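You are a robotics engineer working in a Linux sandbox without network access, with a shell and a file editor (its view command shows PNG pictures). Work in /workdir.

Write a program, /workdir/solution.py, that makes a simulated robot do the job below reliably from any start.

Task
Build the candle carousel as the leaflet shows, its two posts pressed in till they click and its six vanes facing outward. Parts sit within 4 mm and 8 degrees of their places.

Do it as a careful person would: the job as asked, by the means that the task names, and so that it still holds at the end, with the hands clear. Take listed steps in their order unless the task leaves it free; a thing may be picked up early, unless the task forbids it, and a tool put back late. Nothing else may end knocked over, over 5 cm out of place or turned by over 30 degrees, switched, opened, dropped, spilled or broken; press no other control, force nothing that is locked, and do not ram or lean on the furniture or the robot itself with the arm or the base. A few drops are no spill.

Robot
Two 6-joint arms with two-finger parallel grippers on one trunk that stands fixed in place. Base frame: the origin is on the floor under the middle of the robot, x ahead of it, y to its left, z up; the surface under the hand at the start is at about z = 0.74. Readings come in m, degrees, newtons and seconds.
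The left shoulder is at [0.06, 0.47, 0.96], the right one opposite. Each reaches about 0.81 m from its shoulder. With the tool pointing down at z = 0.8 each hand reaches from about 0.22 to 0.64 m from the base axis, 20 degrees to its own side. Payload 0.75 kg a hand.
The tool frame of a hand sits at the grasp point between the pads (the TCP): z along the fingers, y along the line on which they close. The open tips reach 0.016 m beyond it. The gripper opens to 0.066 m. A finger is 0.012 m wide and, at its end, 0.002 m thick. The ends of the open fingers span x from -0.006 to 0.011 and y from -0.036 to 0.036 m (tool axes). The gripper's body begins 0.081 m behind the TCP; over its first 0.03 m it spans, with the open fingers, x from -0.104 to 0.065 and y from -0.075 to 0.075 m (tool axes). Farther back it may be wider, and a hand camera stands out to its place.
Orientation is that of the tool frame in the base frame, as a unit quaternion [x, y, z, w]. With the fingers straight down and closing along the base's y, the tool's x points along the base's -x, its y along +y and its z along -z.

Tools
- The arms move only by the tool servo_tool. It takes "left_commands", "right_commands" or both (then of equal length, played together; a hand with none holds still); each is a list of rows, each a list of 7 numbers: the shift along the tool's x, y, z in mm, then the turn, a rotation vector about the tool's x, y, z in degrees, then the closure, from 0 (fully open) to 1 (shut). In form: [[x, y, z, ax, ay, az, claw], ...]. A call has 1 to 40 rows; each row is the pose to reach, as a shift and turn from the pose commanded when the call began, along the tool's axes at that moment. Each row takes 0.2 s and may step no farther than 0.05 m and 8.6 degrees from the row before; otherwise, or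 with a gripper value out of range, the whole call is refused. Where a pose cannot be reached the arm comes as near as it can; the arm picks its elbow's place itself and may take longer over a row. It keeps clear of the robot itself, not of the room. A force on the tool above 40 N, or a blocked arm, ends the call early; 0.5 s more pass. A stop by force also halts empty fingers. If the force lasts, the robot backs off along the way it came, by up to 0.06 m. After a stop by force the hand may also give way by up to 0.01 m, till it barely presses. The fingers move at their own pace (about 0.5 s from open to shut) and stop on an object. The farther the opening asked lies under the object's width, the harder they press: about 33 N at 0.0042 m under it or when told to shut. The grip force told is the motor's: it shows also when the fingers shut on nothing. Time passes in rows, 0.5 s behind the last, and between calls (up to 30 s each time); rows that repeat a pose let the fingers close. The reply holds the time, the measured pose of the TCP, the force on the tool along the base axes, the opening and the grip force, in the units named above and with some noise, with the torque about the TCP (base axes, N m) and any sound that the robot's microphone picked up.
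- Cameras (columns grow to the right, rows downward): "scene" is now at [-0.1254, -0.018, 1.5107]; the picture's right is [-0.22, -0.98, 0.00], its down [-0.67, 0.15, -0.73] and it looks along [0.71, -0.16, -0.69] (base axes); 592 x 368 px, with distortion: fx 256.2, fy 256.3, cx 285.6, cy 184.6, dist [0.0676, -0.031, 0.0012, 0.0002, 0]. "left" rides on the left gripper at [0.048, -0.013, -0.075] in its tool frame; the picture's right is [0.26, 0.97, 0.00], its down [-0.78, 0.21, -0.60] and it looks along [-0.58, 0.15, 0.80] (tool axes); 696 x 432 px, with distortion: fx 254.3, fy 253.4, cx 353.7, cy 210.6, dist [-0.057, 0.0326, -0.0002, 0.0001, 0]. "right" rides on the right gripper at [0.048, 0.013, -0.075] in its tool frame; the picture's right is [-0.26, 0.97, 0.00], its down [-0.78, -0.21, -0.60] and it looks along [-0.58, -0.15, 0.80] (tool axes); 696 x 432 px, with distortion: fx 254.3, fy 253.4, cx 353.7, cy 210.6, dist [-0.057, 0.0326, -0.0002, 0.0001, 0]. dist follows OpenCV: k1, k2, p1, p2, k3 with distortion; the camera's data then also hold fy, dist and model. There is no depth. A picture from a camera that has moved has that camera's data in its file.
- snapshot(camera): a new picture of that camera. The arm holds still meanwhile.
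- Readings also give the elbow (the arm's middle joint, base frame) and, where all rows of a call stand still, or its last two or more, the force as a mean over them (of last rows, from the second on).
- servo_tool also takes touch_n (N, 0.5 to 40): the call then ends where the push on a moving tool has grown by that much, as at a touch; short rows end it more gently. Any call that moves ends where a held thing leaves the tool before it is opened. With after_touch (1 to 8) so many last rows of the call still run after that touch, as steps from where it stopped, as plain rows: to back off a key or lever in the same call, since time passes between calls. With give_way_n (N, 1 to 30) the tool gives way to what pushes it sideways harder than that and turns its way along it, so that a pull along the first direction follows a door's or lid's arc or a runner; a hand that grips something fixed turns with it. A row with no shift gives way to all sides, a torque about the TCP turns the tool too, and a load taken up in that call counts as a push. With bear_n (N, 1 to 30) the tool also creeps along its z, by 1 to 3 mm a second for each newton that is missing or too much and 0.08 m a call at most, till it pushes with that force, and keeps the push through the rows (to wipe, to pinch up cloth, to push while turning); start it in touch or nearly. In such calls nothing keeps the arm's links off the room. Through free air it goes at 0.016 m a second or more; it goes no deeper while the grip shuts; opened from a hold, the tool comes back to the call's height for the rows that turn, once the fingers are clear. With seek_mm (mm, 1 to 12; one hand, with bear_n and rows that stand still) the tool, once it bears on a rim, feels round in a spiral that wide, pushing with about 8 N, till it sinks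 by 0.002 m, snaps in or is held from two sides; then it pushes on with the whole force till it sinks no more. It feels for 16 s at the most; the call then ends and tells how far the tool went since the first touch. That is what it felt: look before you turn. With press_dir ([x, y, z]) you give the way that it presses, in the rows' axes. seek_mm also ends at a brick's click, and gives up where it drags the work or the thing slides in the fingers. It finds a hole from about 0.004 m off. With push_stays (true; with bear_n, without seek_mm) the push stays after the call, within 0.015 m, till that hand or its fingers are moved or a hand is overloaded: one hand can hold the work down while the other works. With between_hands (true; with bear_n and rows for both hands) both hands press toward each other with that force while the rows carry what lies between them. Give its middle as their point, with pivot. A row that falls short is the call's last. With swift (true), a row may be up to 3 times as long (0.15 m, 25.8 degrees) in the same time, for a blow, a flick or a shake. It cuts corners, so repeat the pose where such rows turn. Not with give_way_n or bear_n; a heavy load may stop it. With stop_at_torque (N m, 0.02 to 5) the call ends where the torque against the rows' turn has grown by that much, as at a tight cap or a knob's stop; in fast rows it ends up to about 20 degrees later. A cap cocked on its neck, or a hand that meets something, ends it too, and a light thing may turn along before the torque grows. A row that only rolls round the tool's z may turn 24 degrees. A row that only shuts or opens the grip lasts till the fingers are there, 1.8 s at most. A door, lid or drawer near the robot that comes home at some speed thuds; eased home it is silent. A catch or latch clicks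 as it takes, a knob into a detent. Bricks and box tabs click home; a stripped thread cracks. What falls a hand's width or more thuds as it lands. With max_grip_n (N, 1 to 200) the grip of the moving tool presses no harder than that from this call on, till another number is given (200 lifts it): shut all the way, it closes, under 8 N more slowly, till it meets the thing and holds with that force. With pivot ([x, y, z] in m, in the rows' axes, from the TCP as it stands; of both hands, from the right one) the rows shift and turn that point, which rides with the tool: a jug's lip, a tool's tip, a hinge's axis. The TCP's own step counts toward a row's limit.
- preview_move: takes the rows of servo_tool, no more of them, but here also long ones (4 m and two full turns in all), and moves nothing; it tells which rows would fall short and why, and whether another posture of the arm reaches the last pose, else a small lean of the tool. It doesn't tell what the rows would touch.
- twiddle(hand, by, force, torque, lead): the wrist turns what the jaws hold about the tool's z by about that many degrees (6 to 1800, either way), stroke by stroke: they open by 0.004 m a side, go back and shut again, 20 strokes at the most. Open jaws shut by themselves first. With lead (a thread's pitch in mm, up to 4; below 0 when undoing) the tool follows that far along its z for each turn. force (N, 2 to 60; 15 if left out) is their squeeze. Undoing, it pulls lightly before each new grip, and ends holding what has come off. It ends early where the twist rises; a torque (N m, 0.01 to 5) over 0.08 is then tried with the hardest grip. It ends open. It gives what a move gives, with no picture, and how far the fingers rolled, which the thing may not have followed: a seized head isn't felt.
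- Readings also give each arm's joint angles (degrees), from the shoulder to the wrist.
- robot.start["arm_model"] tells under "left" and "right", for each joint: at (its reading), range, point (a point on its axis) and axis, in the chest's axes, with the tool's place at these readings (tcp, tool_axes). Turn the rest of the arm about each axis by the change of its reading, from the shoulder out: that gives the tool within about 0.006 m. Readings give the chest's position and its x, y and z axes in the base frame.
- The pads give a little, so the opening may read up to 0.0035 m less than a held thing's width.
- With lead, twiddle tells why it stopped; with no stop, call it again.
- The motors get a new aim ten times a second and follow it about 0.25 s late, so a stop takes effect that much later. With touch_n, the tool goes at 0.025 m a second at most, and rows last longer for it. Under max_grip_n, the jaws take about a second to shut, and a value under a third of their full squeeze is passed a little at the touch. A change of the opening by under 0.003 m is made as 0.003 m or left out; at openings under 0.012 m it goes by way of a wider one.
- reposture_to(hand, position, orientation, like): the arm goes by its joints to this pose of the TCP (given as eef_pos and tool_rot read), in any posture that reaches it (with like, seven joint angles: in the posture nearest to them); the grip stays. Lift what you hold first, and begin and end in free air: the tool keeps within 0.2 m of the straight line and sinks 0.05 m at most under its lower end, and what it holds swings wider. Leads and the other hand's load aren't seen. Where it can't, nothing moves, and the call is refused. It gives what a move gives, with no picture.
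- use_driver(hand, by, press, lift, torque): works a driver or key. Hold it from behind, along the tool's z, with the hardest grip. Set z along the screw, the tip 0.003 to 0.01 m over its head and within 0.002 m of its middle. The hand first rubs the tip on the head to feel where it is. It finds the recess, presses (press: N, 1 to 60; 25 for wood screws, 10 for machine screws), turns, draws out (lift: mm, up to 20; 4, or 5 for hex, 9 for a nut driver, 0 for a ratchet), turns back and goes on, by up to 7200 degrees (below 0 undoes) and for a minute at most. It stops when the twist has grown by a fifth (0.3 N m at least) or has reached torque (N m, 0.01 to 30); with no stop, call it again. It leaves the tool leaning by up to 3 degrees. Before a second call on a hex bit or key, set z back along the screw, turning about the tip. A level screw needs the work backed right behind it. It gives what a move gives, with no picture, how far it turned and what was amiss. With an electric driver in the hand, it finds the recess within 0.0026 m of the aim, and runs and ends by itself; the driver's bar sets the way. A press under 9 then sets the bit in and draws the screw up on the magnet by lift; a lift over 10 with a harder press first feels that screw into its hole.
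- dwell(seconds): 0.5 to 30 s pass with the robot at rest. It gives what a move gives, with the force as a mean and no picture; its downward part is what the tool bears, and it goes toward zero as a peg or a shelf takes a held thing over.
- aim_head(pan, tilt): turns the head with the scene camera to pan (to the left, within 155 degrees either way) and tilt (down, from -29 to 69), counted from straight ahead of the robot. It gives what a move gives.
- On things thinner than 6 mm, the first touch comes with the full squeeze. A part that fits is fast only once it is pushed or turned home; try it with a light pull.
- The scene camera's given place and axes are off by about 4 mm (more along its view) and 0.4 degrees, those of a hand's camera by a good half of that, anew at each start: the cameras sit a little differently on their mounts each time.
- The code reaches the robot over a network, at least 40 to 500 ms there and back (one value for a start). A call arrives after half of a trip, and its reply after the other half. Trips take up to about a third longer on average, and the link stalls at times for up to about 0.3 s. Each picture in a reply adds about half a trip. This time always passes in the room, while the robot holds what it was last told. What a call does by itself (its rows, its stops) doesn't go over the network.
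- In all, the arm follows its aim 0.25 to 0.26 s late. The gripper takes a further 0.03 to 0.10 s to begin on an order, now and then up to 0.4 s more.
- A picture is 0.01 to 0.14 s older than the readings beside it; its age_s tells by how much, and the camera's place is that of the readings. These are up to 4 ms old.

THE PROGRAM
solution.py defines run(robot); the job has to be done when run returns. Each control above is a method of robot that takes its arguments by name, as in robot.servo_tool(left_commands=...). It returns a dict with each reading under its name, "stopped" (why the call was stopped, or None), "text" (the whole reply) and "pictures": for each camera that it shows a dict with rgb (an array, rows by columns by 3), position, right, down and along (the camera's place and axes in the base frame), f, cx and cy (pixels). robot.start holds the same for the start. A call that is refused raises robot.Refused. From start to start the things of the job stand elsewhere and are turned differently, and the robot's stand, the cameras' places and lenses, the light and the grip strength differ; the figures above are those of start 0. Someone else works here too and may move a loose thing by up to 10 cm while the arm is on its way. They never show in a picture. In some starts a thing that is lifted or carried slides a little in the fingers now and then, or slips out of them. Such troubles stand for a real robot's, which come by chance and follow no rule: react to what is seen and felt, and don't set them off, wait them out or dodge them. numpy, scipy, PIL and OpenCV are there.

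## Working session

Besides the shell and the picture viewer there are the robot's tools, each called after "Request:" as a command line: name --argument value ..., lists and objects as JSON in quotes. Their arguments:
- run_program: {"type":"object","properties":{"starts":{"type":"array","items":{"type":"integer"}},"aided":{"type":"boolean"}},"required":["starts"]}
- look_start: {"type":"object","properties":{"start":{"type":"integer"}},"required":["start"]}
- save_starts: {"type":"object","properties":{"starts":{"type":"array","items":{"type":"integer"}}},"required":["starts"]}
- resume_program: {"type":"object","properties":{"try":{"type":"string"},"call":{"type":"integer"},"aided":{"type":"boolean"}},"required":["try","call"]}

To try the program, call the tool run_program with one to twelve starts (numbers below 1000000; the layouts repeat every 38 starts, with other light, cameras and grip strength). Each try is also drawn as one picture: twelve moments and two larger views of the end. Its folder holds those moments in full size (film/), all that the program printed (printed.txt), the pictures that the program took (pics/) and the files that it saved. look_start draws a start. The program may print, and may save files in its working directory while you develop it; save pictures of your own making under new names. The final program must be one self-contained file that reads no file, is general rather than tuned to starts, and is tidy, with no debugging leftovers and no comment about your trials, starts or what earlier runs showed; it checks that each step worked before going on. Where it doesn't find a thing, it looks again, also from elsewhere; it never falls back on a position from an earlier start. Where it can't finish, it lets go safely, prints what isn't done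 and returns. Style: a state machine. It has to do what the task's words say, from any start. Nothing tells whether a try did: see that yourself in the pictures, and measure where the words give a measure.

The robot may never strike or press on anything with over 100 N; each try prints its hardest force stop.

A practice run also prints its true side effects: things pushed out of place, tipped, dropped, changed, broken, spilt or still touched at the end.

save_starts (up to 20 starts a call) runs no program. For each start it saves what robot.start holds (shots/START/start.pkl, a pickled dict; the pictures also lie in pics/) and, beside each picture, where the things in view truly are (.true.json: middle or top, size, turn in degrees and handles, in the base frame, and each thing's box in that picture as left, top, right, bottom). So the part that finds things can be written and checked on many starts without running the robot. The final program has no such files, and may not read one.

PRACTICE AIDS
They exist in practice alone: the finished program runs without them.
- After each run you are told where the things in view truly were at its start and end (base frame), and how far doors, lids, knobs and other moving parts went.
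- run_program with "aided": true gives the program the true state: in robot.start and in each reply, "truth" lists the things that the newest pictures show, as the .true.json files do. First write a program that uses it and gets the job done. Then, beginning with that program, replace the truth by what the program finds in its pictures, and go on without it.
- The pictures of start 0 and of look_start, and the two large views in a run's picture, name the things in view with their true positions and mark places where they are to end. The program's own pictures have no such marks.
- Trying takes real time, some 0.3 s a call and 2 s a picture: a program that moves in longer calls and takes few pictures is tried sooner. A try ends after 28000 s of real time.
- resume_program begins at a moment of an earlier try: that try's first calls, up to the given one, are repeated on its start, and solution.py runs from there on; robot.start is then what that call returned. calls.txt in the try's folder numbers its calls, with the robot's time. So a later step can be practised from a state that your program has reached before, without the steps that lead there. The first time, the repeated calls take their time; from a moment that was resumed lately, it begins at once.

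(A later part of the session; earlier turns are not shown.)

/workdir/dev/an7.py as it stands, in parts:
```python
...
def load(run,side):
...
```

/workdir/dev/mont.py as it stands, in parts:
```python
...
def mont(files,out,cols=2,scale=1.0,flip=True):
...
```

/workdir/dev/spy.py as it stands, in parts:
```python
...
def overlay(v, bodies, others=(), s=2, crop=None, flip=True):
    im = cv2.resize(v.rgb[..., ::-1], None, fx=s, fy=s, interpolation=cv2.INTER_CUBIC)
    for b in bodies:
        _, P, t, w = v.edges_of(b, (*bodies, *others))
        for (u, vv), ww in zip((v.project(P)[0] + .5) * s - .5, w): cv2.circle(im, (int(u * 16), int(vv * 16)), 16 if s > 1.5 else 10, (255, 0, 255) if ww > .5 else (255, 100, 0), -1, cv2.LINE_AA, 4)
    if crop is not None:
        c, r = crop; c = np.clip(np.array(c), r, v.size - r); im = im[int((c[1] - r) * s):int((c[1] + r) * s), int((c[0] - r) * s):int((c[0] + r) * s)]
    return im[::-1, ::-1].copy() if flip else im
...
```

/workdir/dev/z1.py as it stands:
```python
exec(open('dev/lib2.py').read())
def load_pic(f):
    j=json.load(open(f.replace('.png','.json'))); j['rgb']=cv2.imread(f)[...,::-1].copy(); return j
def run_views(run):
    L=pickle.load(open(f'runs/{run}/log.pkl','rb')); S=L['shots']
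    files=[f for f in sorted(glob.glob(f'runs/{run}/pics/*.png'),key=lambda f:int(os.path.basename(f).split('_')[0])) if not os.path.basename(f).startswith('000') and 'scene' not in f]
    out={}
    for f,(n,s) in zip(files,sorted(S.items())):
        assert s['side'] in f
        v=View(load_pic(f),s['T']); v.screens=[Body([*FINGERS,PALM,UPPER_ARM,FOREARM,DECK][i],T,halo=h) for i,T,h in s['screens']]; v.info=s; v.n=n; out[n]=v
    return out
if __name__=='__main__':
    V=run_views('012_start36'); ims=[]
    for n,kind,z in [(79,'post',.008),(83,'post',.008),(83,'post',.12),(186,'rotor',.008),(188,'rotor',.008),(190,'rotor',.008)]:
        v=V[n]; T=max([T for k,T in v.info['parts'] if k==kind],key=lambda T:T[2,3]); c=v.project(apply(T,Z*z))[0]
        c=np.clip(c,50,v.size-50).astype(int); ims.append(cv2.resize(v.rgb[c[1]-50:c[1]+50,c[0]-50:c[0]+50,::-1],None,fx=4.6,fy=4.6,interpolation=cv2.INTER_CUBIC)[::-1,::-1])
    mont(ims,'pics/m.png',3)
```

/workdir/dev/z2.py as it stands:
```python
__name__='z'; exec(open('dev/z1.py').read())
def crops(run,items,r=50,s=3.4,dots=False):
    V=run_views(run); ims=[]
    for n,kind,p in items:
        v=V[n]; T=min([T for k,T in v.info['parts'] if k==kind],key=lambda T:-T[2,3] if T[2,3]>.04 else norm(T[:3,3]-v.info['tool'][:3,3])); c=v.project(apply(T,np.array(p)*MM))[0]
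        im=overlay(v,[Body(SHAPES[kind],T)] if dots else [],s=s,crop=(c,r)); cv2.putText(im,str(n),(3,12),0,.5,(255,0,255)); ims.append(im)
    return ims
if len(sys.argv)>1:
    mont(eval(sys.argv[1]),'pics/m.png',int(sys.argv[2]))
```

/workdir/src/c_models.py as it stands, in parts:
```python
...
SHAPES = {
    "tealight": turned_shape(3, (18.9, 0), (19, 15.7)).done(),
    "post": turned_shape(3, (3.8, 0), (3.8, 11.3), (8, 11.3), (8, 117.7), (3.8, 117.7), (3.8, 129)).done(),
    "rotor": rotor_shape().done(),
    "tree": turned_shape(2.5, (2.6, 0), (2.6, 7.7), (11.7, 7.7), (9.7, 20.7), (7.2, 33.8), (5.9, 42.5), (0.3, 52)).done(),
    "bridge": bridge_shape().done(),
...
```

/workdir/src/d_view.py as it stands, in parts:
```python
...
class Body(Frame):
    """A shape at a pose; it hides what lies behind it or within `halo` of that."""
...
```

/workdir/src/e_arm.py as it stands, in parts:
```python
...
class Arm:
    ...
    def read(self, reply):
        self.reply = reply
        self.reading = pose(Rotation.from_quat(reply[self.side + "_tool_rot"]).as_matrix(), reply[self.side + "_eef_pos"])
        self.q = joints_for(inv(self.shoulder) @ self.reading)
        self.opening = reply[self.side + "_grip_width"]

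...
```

View /workdir/pics/m.png

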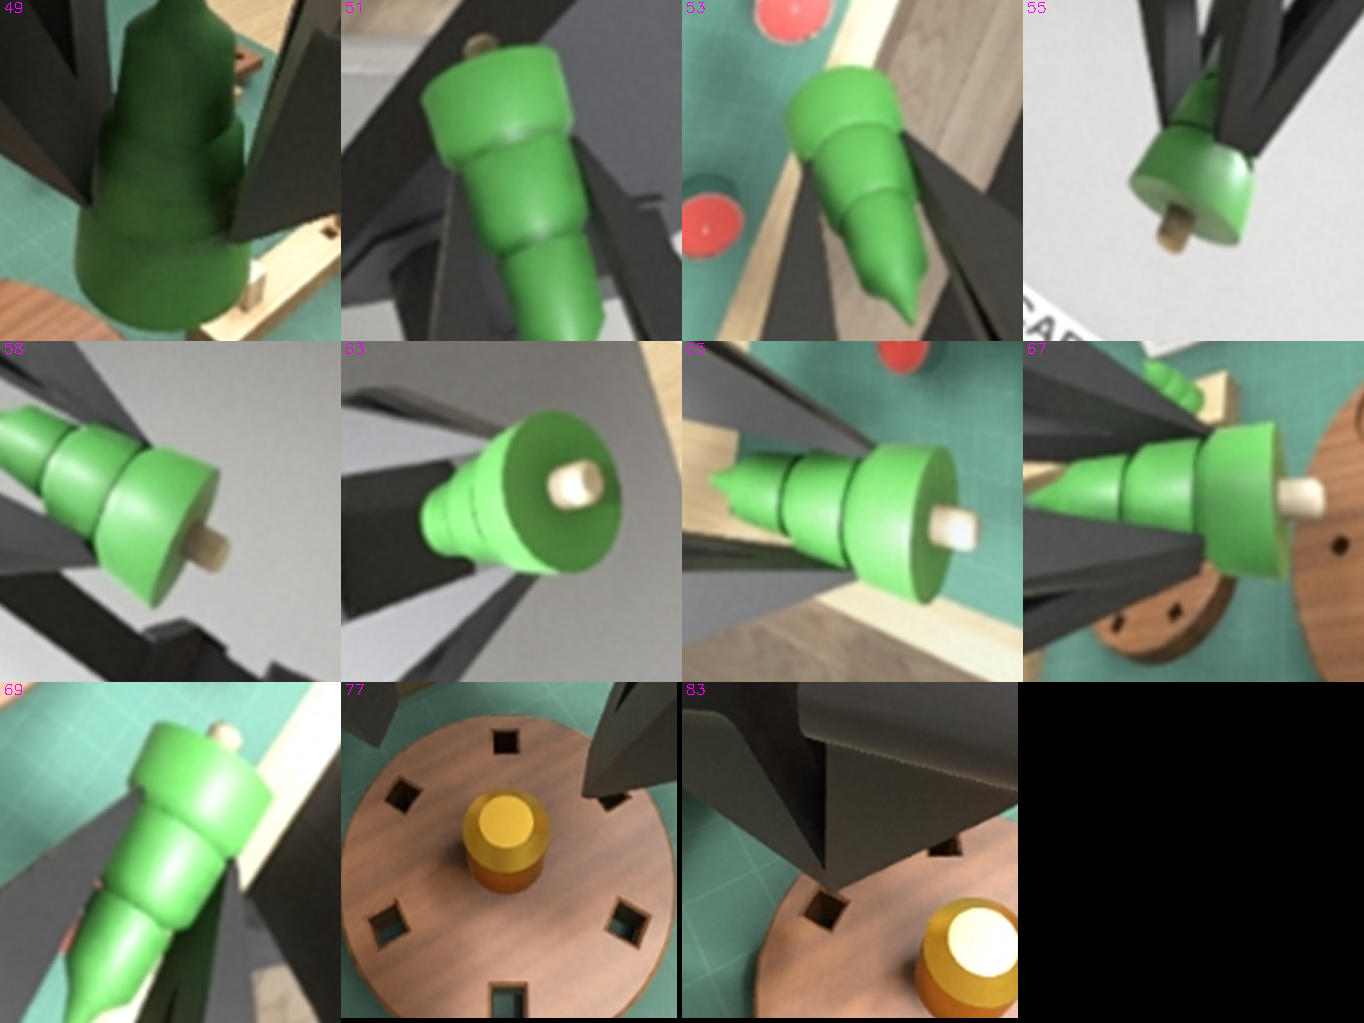

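```bash
cd /workdir; sed -n 76,84p runs/018_start36/calls.txt; ls runs/018_start36/film; cat > dev/z4.py <<'EOF'
import sys; sys.argv=['x']; exec(open('dev/z2.py').read())
V=run_views('018_start36')
for n in (77,83):
    v=V[n]; print(n,v.info['tool'][:3]*[1,1,1,1000], [(k,T[:3,3]*1000) for k,T in v.info['parts'] if k in('hub','rotor')])
mont([overlay(V[n],[Body(SHAPES[k],T) for k,T in V[n].info['parts'] if k in('hub','rotor')],s=1) for n in (77,83)],'pics/m.png',2)
for n,name,kw,r in pickle.load(open('/workdir/runs/018_start36/log.pkl','rb'))['calls']:
    if 77<n<83 and name!='snapshot': print(n,r['left_joint angles'],np.array(kw['left_commands'])[[0,-1]],len(kw['left_commands']))
EOF
python dev/z4.py
```

```text
76 183.4 s servo_tool
77 183.7 s snapshot
78 185.4 s servo_tool
79 187.9 s servo_tool
80 189.4 s servo_tool
81 190.9 s servo_tool
82 192.9 s servo_tool
83 193.3 s snapshot
84 198.6 s servo_tool
00_0s.png
01_13s.png
02_34s.png
03_55s.png
04_75s.png
05_92s.png
06_132s.png
07_158s.png
08_193s.png
09_227s.png
10_269s.png
11_303s.png
77 [[ -0.7    0.71   0.02  22.4 ]
 [  0.71   0.7   -0.   174.5 ]
 [ -0.01   0.01  -1.    81.39]] [('rotor', array([ -5., 290.,   0.])), ('hub', array([ 15., 175.,   0.]))]
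83 [[ -0.71   0.71  -0.01  13.96]
 [  0.71   0.71   0.   176.89]
 [  0.01  -0.    -1.    54.61]] [('rotor', array([ -5., 290.,   0.])), ('hub', array([ 12.58, 176.67,  21.06]))]
78 [39.5, 51.2, 0.0, 52.5, -1.4, 74.9, -4.7] [[0.   0.   0.   0.   0.   0.   0.54]
 [0.   0.   0.   0.   0.   0.   0.54]] 2
79 [39.7, 53.5, 0.0, 54.7, -0.7, 71.0, -4.5] [[ 2.25 -2.1   4.23  0.27  0.4   0.07  0.54]
 [ 6.79 -7.61 38.45  0.94  0.97 -0.27  0.54]] 8
80 [39.5, 53.8, 0.0, 55.6, -0.7, 69.1, -4.5] [[ 0.13  1.65  0.01 -0.09  0.01 -0.1   0.54]
 [ 0.75  3.09 12.49 -0.18  0.1  -0.19  0.54]] 3
81 [39.5, 54.2, 0.0, 56.1, -0.7, 68.9, -4.5] [[0. 0. 0. 0. 0. 0. 1.]
 [0. 0. 0. 0. 0. 0. 1.]] 2
82 [39.5, 52.3, 0.0, 55.6, -0.5, 72.1, -4.6] [[ -7.34   0.96 -22.04  -0.12  -2.2   -0.04   1.  ]
 [ -6.55   1.65 -52.08  -0.15  -2.19  -0.1    1.  ]] 6
```

View /workdir/pics/m.png

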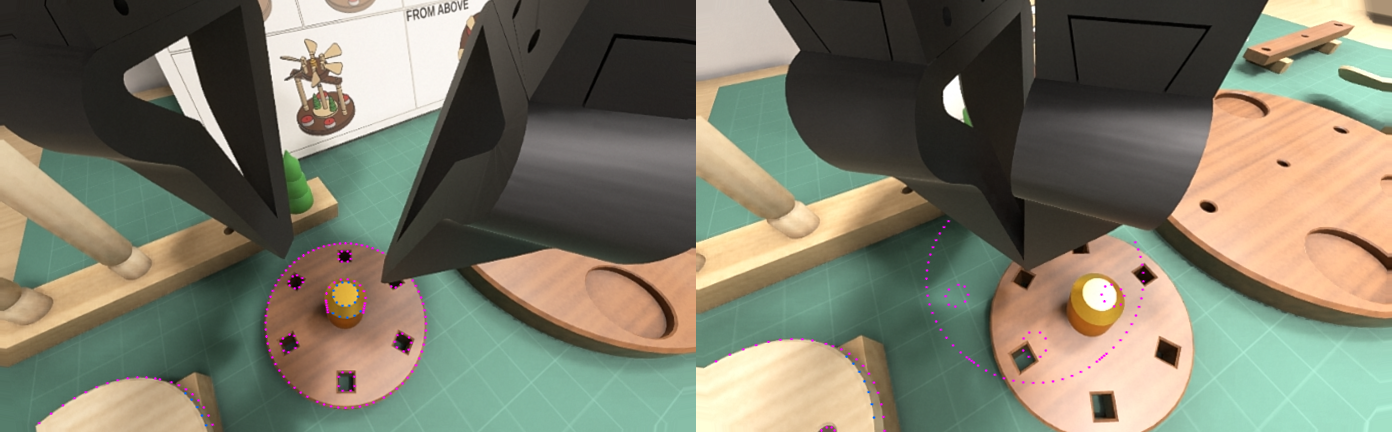

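```bash
cd /workdir; wc -l src/*.py dev/*.py; cat src/a_geom.py src/b_shape.py src/c_models.py
```

```text
    86 src/a_geom.py
   152 src/b_shape.py
   143 src/c_models.py
   208 src/d_view.py
   193 src/e_arm.py
   157 src/f_plan.py
   173 src/g_shop.py
    12 dev/an1.py
    26 dev/an2.py
    27 dev/an3.py
    35 dev/an4.py
    20 dev/an5.py
    16 dev/an6.py
    37 dev/an7.py
    15 dev/an8.py
    17 dev/an9.py
    74 dev/ba.py
    24 dev/base0.py
     4 dev/build.py
    35 dev/e1.py
    25 dev/e2.py
    13 dev/e3.py
    28 dev/e4.py
    14 dev/e5.py
    17 dev/e6.py
     9 dev/e7.py
    17 dev/g1.py
     9 dev/g2.py
    12 dev/g3.py
     8 dev/g4.py
    18 dev/g5.py
    27 dev/gr1.py
    22 dev/gr2.py
    64 dev/kin0.py
    31 dev/lib.py
    14 dev/lib2.py
    55 dev/models0.py
    16 dev/mont.py
    14 dev/plot.py
    20 dev/rect0.py
    14 dev/show.py
    55 dev/spy.py
     6 dev/t1.py
    32 dev/t2.py
    96 dev/x.py
    17 dev/z1.py
     9 dev/z2.py
    12 dev/z3.py
     7 dev/z4.py
  2135 total
import collections
import functools
import itertools

import cv2
import numpy as np
from scipy.spatial import ConvexHull
from scipy.spatial.transform import Rotation

# ----------------------------------------------------------------------------- poses

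MM = 0.001
DEG = np.pi / 180
X, Y, Z = np.eye(3)
DOWN = np.diag([-1.0, 1.0, -1.0])


def turn(axis, angle=1.0):
    vector = np.multiply.outer(angle, axis)
    return Rotation.from_rotvec(vector.reshape(-1, 3)).as_matrix().reshape(*vector.shape, 3)


def turn_of(R):
    return Rotation.from_matrix(R.reshape(-1, 3, 3)).as_rotvec().reshape(R.shape[:-1])


def euler(order, *angles):
    return functools.reduce(np.matmul, (turn(np.eye(3)["XYZ".index(k)], a) for k, a in zip(order, angles)))


def pose(R=np.eye(3), p=(0, 0, 0)):
    R, p = np.asarray(R, float), np.asarray(p, float)
    T = np.zeros(np.broadcast_shapes(R.shape[:-2], p.shape[:-1]) + (4, 4))
    T[..., :3, :3], T[..., :3, 3], T[..., 3, 3] = R, p, 1
    return T


def inv(T):
    R = np.swapaxes(T[..., :3, :3], -1, -2)
    return pose(R, -(R @ T[..., :3, 3:])[..., 0])


def apply(T, P):
    """Carries a point, or rows of points, by one pose or a stack of them."""
    P = np.asarray(P, float)
    if P.ndim == 1:
        return T[..., :3, :3] @ P + T[..., :3, 3]
    return P @ np.swapaxes(T[..., :3, :3], -1, -2) + T[..., None, :3, 3]


def shifted(T, d):
    return pose(T[..., :3, :3], T[..., :3, 3] + d)


def nudged(T, d):
    """Shifts a pose by d[:3] and turns it by d[3:] about its own origin, in outer axes."""
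    return pose(turn(d[..., 3:]) @ T[..., :3, :3], T[..., :3, 3] + d[..., :3])


def gap(T, T0):
    """The nudge that leads from T0 to T."""
    turned = turn_of(T[..., :3, :3] @ np.swapaxes(T0[..., :3, :3], -1, -2))
    return np.concatenate([T[..., :3, 3] - T0[..., :3, 3], turned], -1)


def about(point, R):
    return pose(R, point - R @ point)


def norm(v):
    return np.linalg.norm(v, axis=-1)


def unit(v):
    return v / np.maximum(norm(v), 1e-12)[..., None]


def angle(a, b):
    return np.arccos(np.clip(np.sum(unit(a) * unit(b), -1), -1, 1))


def aligning(a, b):
    """The least turn that lays direction a on direction b."""
    return turn(unit(np.cross(a, b)) * angle(a, b))


# ----------------------------------------------------------------------------- shapes

COMPASS = unit(np.array([d for d in itertools.product((-1.0, 0.0, 1.0), repeat=3) if any(d)]))


class Shape:
    """A rigid thing made of convex solids, with the edges that a camera sees. Built in mm."""

    def __init__(self, step):
        self.step = step
        self.solids, self.hulls = [], []
        self.edges = np.zeros((0, 13))  # point, tangent, the two faces' normals, weight
        self.limbs = np.zeros((0, 7))   # axis x and y, radius, height, normal (r, z), side

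    def solid(self, corners):
        corners = np.asarray(corners, float) * MM
        hull = ConvexHull(corners)
        planes = hull.equations[np.unique(hull.equations.round(5), axis=0, return_index=True)[1]]
        bevels = np.c_[COMPASS, -(corners @ COMPASS.T).max(0)][(COMPASS @ planes[:, :3].T).max(1) < 0.95]
        self.solids.append((planes, np.vstack([planes, bevels]), corners.min(0), corners.max(0)))
        self.hulls.append((hull, self.step * MM))

    def _edge(self, P, tangent, n1, n2, weight=1.0):
        rows = [np.broadcast_to(v, P.shape) for v in (P * MM, unit(tangent), n1, n2)]
        self.edges = np.vstack([self.edges, np.c_[(*rows, np.full(len(P), weight))]])

    def _count(self, length, least=1):
        return max(least, int(length / self.step + 0.43))

    def line(self, a, b, n1=Z, n2=-Z, weight=1.0, least=1):
        a, b = np.array(a, float), np.array(b, float)
        n = self._count(norm(b - a), least)
        self._edge(a + np.outer((np.arange(n) + 0.5) / n, b - a), b - a, n1, n2, weight)

    def ring(self, r, z, at=(0, 0), n1=(0, 1), n2=(0, 1), weight=1.0):
        n = self._count(2 * np.pi * r, 12)
        out = turn(Z, (np.arange(n) + 0.5) * 2 * np.pi / n)[:, :, 0]
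        self._edge(out * r + [*at, z], np.cross(Z, out), out * n1[0] + Z * n1[1], out * n2[0] + Z * n2[1], weight)

    def square(self, side, z, at, spin=0.0, weight=1.0):
        P = np.array([[1, 1, 0], [-1, 1, 0], [-1, -1, 0], [1, -1, 0]]) * side / 2 @ turn(Z, spin).T + [*at, z]
        for a, b in zip(P, np.roll(P, -1, 0)):
            self.line(a, b, Z, Z, weight, least=2)

    def prism(self, outline, z0, z1, R=np.eye(3), p=(0, 0, 0), hidden=(), weight=1.0):
        """A convex, anticlockwise outline drawn out from z0 to z1, then turned and shifted."""
        lo, hi = (np.c_[outline, np.full(len(outline), z)] @ R.T + p for z in (z0, z1))
        up, ahead = R[:, 2], np.roll(lo, -1, 0) - lo
        sides = unit(np.cross(ahead, up))
        self.solid(np.vstack([lo, hi]))
        for i, side in enumerate(sides):
            for face, normal in ((lo, -up), (hi, up)):
                if i not in hidden and not (face is hi and "top" in hidden):
                    self.line(face[i], face[i] + ahead[i], side, normal, weight)
            if side @ sides[i - 1] < 0.5 and i not in hidden and (i - 1) % len(lo) not in hidden:
                self.line(lo[i], hi[i], side, sides[i - 1], weight)

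    def box(self, x0, x1, y0, y1, z0, z1, **more):
        self.prism([(x0, y0), (x1, y0), (x1, y1), (x0, y1)], z0, z1, **more)

    def lathe(self, profile, at=(0, 0), weight=1.0):
        """A turned body from its (radius, height) profile, listed from the bottom up."""
        profile = np.array(profile, float)
        steps = np.diff(profile, axis=0)
        normals = unit(np.c_[steps[:, 1], -steps[:, 0]])
        for i, (a, b) in enumerate(zip(profile, profile[1:])):
            if b[1] > a[1] + 0.01:
                sides = 12 if a[0] < 12 else 24
                out = turn(Z, np.arange(sides) * 2 * np.pi / sides)[:, :, 0]
                self.solid(np.vstack([out * r + [*at, z] for r, z in (a, b)]))
                n = self._count(norm(b - a))
                for k, side in itertools.product(range(n), (-1, 1)):
                    point = np.r_[at, a + (b - a) * (k + 0.5) / n] * MM
                    self.limbs = np.vstack([self.limbs, np.r_[point, normals[i], side]])
            if i and normals[i - 1] @ normals[i] < 0.9 and steps[i - 1] @ normals[i] > 0:
                self.ring(a[0], a[1], at, normals[i - 1], normals[i], weight)

    def done(self):
        self.corners = np.vstack([hull.points for hull, _ in self.hulls])
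        self.low, self.high = self.corners.min(0), self.corners.max(0)
        self.middle = (self.low + self.high) / 2
        self.radius = norm(self.corners - self.middle).max()
        return self

    def skin(self):
        """Points spread over the surface, about one step apart."""
        spread = [self.corners]
        for hull, step in self.hulls:
            dense = []
            for a, b, c in hull.points[hull.simplices]:
                n = int(2 * max(norm(b - a), norm(c - a), norm(c - b)) / step) + 1
                u, v = (np.array(np.triu_indices(n + 1)) / n)[..., None]
                dense.append(a + u * (b - a) + (1 - v) * (c - a))
            dense = np.vstack(dense)
            dense = dense[np.argsort(-norm(dense - dense.mean(0)))]
            spread.append(dense[np.unique(np.floor(dense / step), axis=0, return_index=True)[1]])
        spread = np.vstack(spread)
        return spread[self.distance(spread, 0.01) > -1.5 * MM]

    def distance(self, P, far):
        """How far points lie outside (below nil: inside), up to `far`."""
        least = np.full(len(P), far)
        close = np.flatnonzero(np.all((P > self.low - far) & (P < self.high + far), 1))
        P = P[close]
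        for _, planes, low, high in self.solids if len(P) else ():
            near = np.all((P > low - far) & (P < high + far), 1)
            least[close[near]] = np.minimum(least[close[near]], (P[near] @ planes[:, :3].T + planes[:, 3]).max(1))
        return least

    def outline(self, eye):
        """Edge points that face an eye: places, tangents, weights and outward normals (nil on creases)."""
        P, tangent, n1, n2 = (self.edges[:, i:i + 3] for i in (0, 3, 6, 9))
        sight = unit(eye - P)
        f1, f2 = np.sum(n1 * sight, 1), np.sum(n2 * sight, 1)
        rim = np.minimum(f1, f2) < 0
        crease = np.where(np.sum(n1 * n2, 1) > 0.99, 1.0, 0.4) * (np.minimum(f1, f2) > 0.15)
        weight = self.edges[:, 12] * np.where(rim, np.maximum(f1, f2) > 0, crease)
        out = (n1 + n2) * rim[:, None]
        if len(self.limbs):
            ax, ay, r, z, nr, nz, side = self.limbs.T
            cos = (r - nz * (eye[2] - z) / nr) / np.maximum(np.hypot(eye[0] - ax, eye[1] - ay), 1e-6)
            phi = np.arctan2(eye[1] - ay, eye[0] - ax) + side * np.arccos(np.clip(cos, -1, 1))
            c, s = np.cos(phi), np.sin(phi)
            P = np.vstack([P, np.c_[ax + r * c, ay + r * s, z]])
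            tangent = np.vstack([tangent, np.c_[-nz * c, -nz * s, nr]])
            out = np.vstack([out, np.c_[nr * c, nr * s, nz]])
            weight = np.r_[weight, np.abs(cos) < 0.95]
        return P, tangent, weight, out

    def hides(self, P, eye, grow=-0.3 * MM):
        """Which points this shape hides from the eye (both in its own frame)."""
        hidden = np.zeros(len(P), bool)
        ray = P - eye
        length2 = np.maximum(np.sum(ray * ray, 1), 1e-12)

        def passing(middle, radius):
            t = np.clip(ray @ (middle - eye) / length2, 0, 1)
            return np.flatnonzero(~hidden & (norm(eye - middle + ray * t[:, None]) < radius + max(grow, 0)))

        for planes, _, low, high in self.solids if len(passing(self.middle, self.radius)) else ():
            near = passing((low + high) / 2, norm(high - low) / 2)
            if len(near):
                at_point = P[near] @ planes[:, :3].T + planes[:, 3] - grow
                at_eye = planes[:, :3] @ eye + planes[:, 3] - grow
                t = at_point / np.where(at_point == at_eye, 1e-12, at_point - at_eye)
                enter = np.where(at_point > 0, np.where(at_eye > 0, 2, t), 0).max(1)
                leave = np.where((at_point <= 0) & (at_eye > 0), t, 1).min(1)
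                hidden[near] = enter < leave
        return hidden


# ----------------------------------------------------------------------------- the kit
# The world frame lies on the mat under the middle of the base, x toward the leaflet. Sizes in mm.

MAT_HEIGHT = 0.749
MAT = (-200, 359, -350, 350)
MAT_THICK = 9
BASE_TOP = 17
RECESSES = [(x, y) for x in (58.15, -58.15) for y in (40.7, -40.7)]
POST_HOLES = [(0, 72), (0, -72)]
TREE_HOLES = [(29, 0), (-29, 0)]
VANE_RING = 33
HUB_TOP = 15.2
BLADE = turn(X, 25.5 * DEG)
BLADE_HEIGHT = 27


def kit_shape():
    s = Shape(5)
    s.lathe([(0, 0), (96.3, 0), (96.3, BASE_TOP), (0, BASE_TOP)])
    for radius, holes in ((20.2, RECESSES), (3.9, POST_HOLES), (2.9, [(0, 0)])):
        for at in holes:
            s.ring(radius, BASE_TOP, at)
    for x in (-140, -25):
        s.box(x - 12.1, x + 12.1, -305, -125, 0, 15.6)
        for y in (-150, -215, -280):
            s.square(7.2, 15.6, (x, y))
    s.box(84.1, 116.3, 140, 345, 0, 15.5)
    s.box(-35, 25, 250, 330, 0, 17.6)
    for y in (-175, -275):
        s.box(90.3, 130, y - 5.9, y + 5.9, 0, 11.6)
    s.step = 10
    s.box(*MAT, -MAT_THICK, 0)
    s.box(0, 3, -210, 210, 0, 300, R=turn(Y, 30 * DEG), p=(156.9, 0, 5.5))
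    return s.done()


def corners(x0, x1, y0, y1, *heights):
    return list(itertools.product((x0, x1), (y0, y1), heights))


def room_shape():
    """What else the hands keep off: the table, the leaflet's stand and whatever lies beside the mat."""
    s = Shape(50)
    s.solid(corners(-245, 500, -900, 900, -60, -MAT_THICK))
    s.solid(corners(160, 340, -210, 210, 0) + corners(310, 340, -210, 210, 262))
    s.solid(corners(-100, 500, -900, -440, -MAT_THICK, 60))
    return s.done()


def turned_shape(step, *profile):
    s = Shape(step)
    s.lathe([(0, profile[0][1]), *profile, (0, profile[-1][1])])
    return s


def rotor_shape():
    s = turned_shape(4, (2.5, 0), (2.5, 19.1), (43, 19.1), (43, 25.3), (7, 25.3), (7, 99.2), (2.9, 99.2), (2.9, 160))
    for at in TREE_HOLES:
        s.ring(2.9, 25.3, at)
    return s


def bridge_shape():
    s = Shape(4)
    s.box(-12.05, 12.05, -85, 85, 0, 8.8)
    for radius, at in ((3.4, (0, 0)), (4.1, POST_HOLES[0]), (4.1, POST_HOLES[1])):
        s.ring(radius, 8.8, at)
    return s


def hub_shape():
    s = turned_shape(3.5, (42.6, 0), (42.6, HUB_TOP), (9.6, HUB_TOP), (9.6, 33.2), (5.9, 38))
    for spin in np.arange(6) * 60 * DEG:
        s.square(7.3, HUB_TOP, VANE_RING * turn(Z, spin)[:2, 0], spin)
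    return s


def vane_shape():
    s = Shape(2.5)
    s.box(-3.3, 3.3, -3.3, 3.3, 0, 14, hidden=("top",))
    s.box(-5.85, 5.85, -5.85, 5.85, 14, 35.8)
    half = [(5.85, 5.4), (57.2, 18.4), (63.8, 16.7), (68, 10.7)]
    s.prism([(x, -w) for x, w in half] + half[::-1], -1, 1, BLADE, (0, 0, BLADE_HEIGHT), hidden=(7,))
    return s


KIT, ROOM = kit_shape(), room_shape()
HAZE = Shape(100)  # where parts not yet found may stand
HAZE.solid(corners(-245, 300, -450, 450, 0, 165))
HAZE.done()
SHAPES = {
    "tealight": turned_shape(3, (18.9, 0), (19, 15.7)).done(),
    "post": turned_shape(3, (3.8, 0), (3.8, 11.3), (8, 11.3), (8, 117.7), (3.8, 117.7), (3.8, 129)).done(),
    "rotor": rotor_shape().done(),
    "tree": turned_shape(2.5, (2.6, 0), (2.6, 7.7), (11.7, 7.7), (9.7, 20.7), (7.2, 33.8), (5.9, 42.5), (0.3, 52)).done(),
    "bridge": bridge_shape().done(),
    "hub": hub_shape().done(),
    "vane": vane_shape().done(),
}


# ----------------------------------------------------------------------------- the robot's shape

def finger_shape():
    """The finger on the tool's +y side, shut."""
    cuts = [corners(-3.5, 7.5, 0.2, 2, 16), corners(-10.5, 10.5, 1.4, 9.5, 0), corners(-25.5, 16.5, 4, 26, -35),
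            corners(-29, 25, 4.5, 29, -42) + corners(-32, 26, 5, 30, -52) + corners(-28, 21, 5.5, 30, -58),
            corners(-25, 19, 6, 30, -80)]
    s = Shape(0)
    for s.step, piece in ((2.5, cuts[0] + cuts[1]), (5, cuts[1] + cuts[2]), (10, cuts[2] + cuts[3]),
                          (14, corners(-25, 19, 5.5, 30, -58) + cuts[4])):
        s.solid(piece)
    return s


def mirrored(shape):
    s = Shape(0)
    for hull, step in shape.hulls:
        s.step = step / MM
        s.solid(hull.points * [1, -1, 1] / MM)
    return s


def palm_shape():
    """The rail, the two cameras and the wrist."""
    s = Shape(14)
    s.solid(corners(-34, 20, -77, 77, -78, -106))
    s.solid(corners(15, 64, -27, 27, -69, -93))
    s.solid(corners(-104, -62, -24, 24, -90, -132) + corners(-62, -34, -24, 24, -104, -126))
    s.step = 22
    s.solid(corners(-38, 30, -32, 32, -106, -215))
    return s


FINGERS = finger_shape().done(), mirrored(finger_shape()).done()
PALM = palm_shape().done()
UPPER_ARM = turned_shape(35, (55, 0), (50, 340)).done()
FOREARM = turned_shape(25, (45, -30), (36, 320)).done()
DECK = Shape(100)
DECK.solid(corners(-300, 130, -600, 600, 0, 835))
DECK.done()
```

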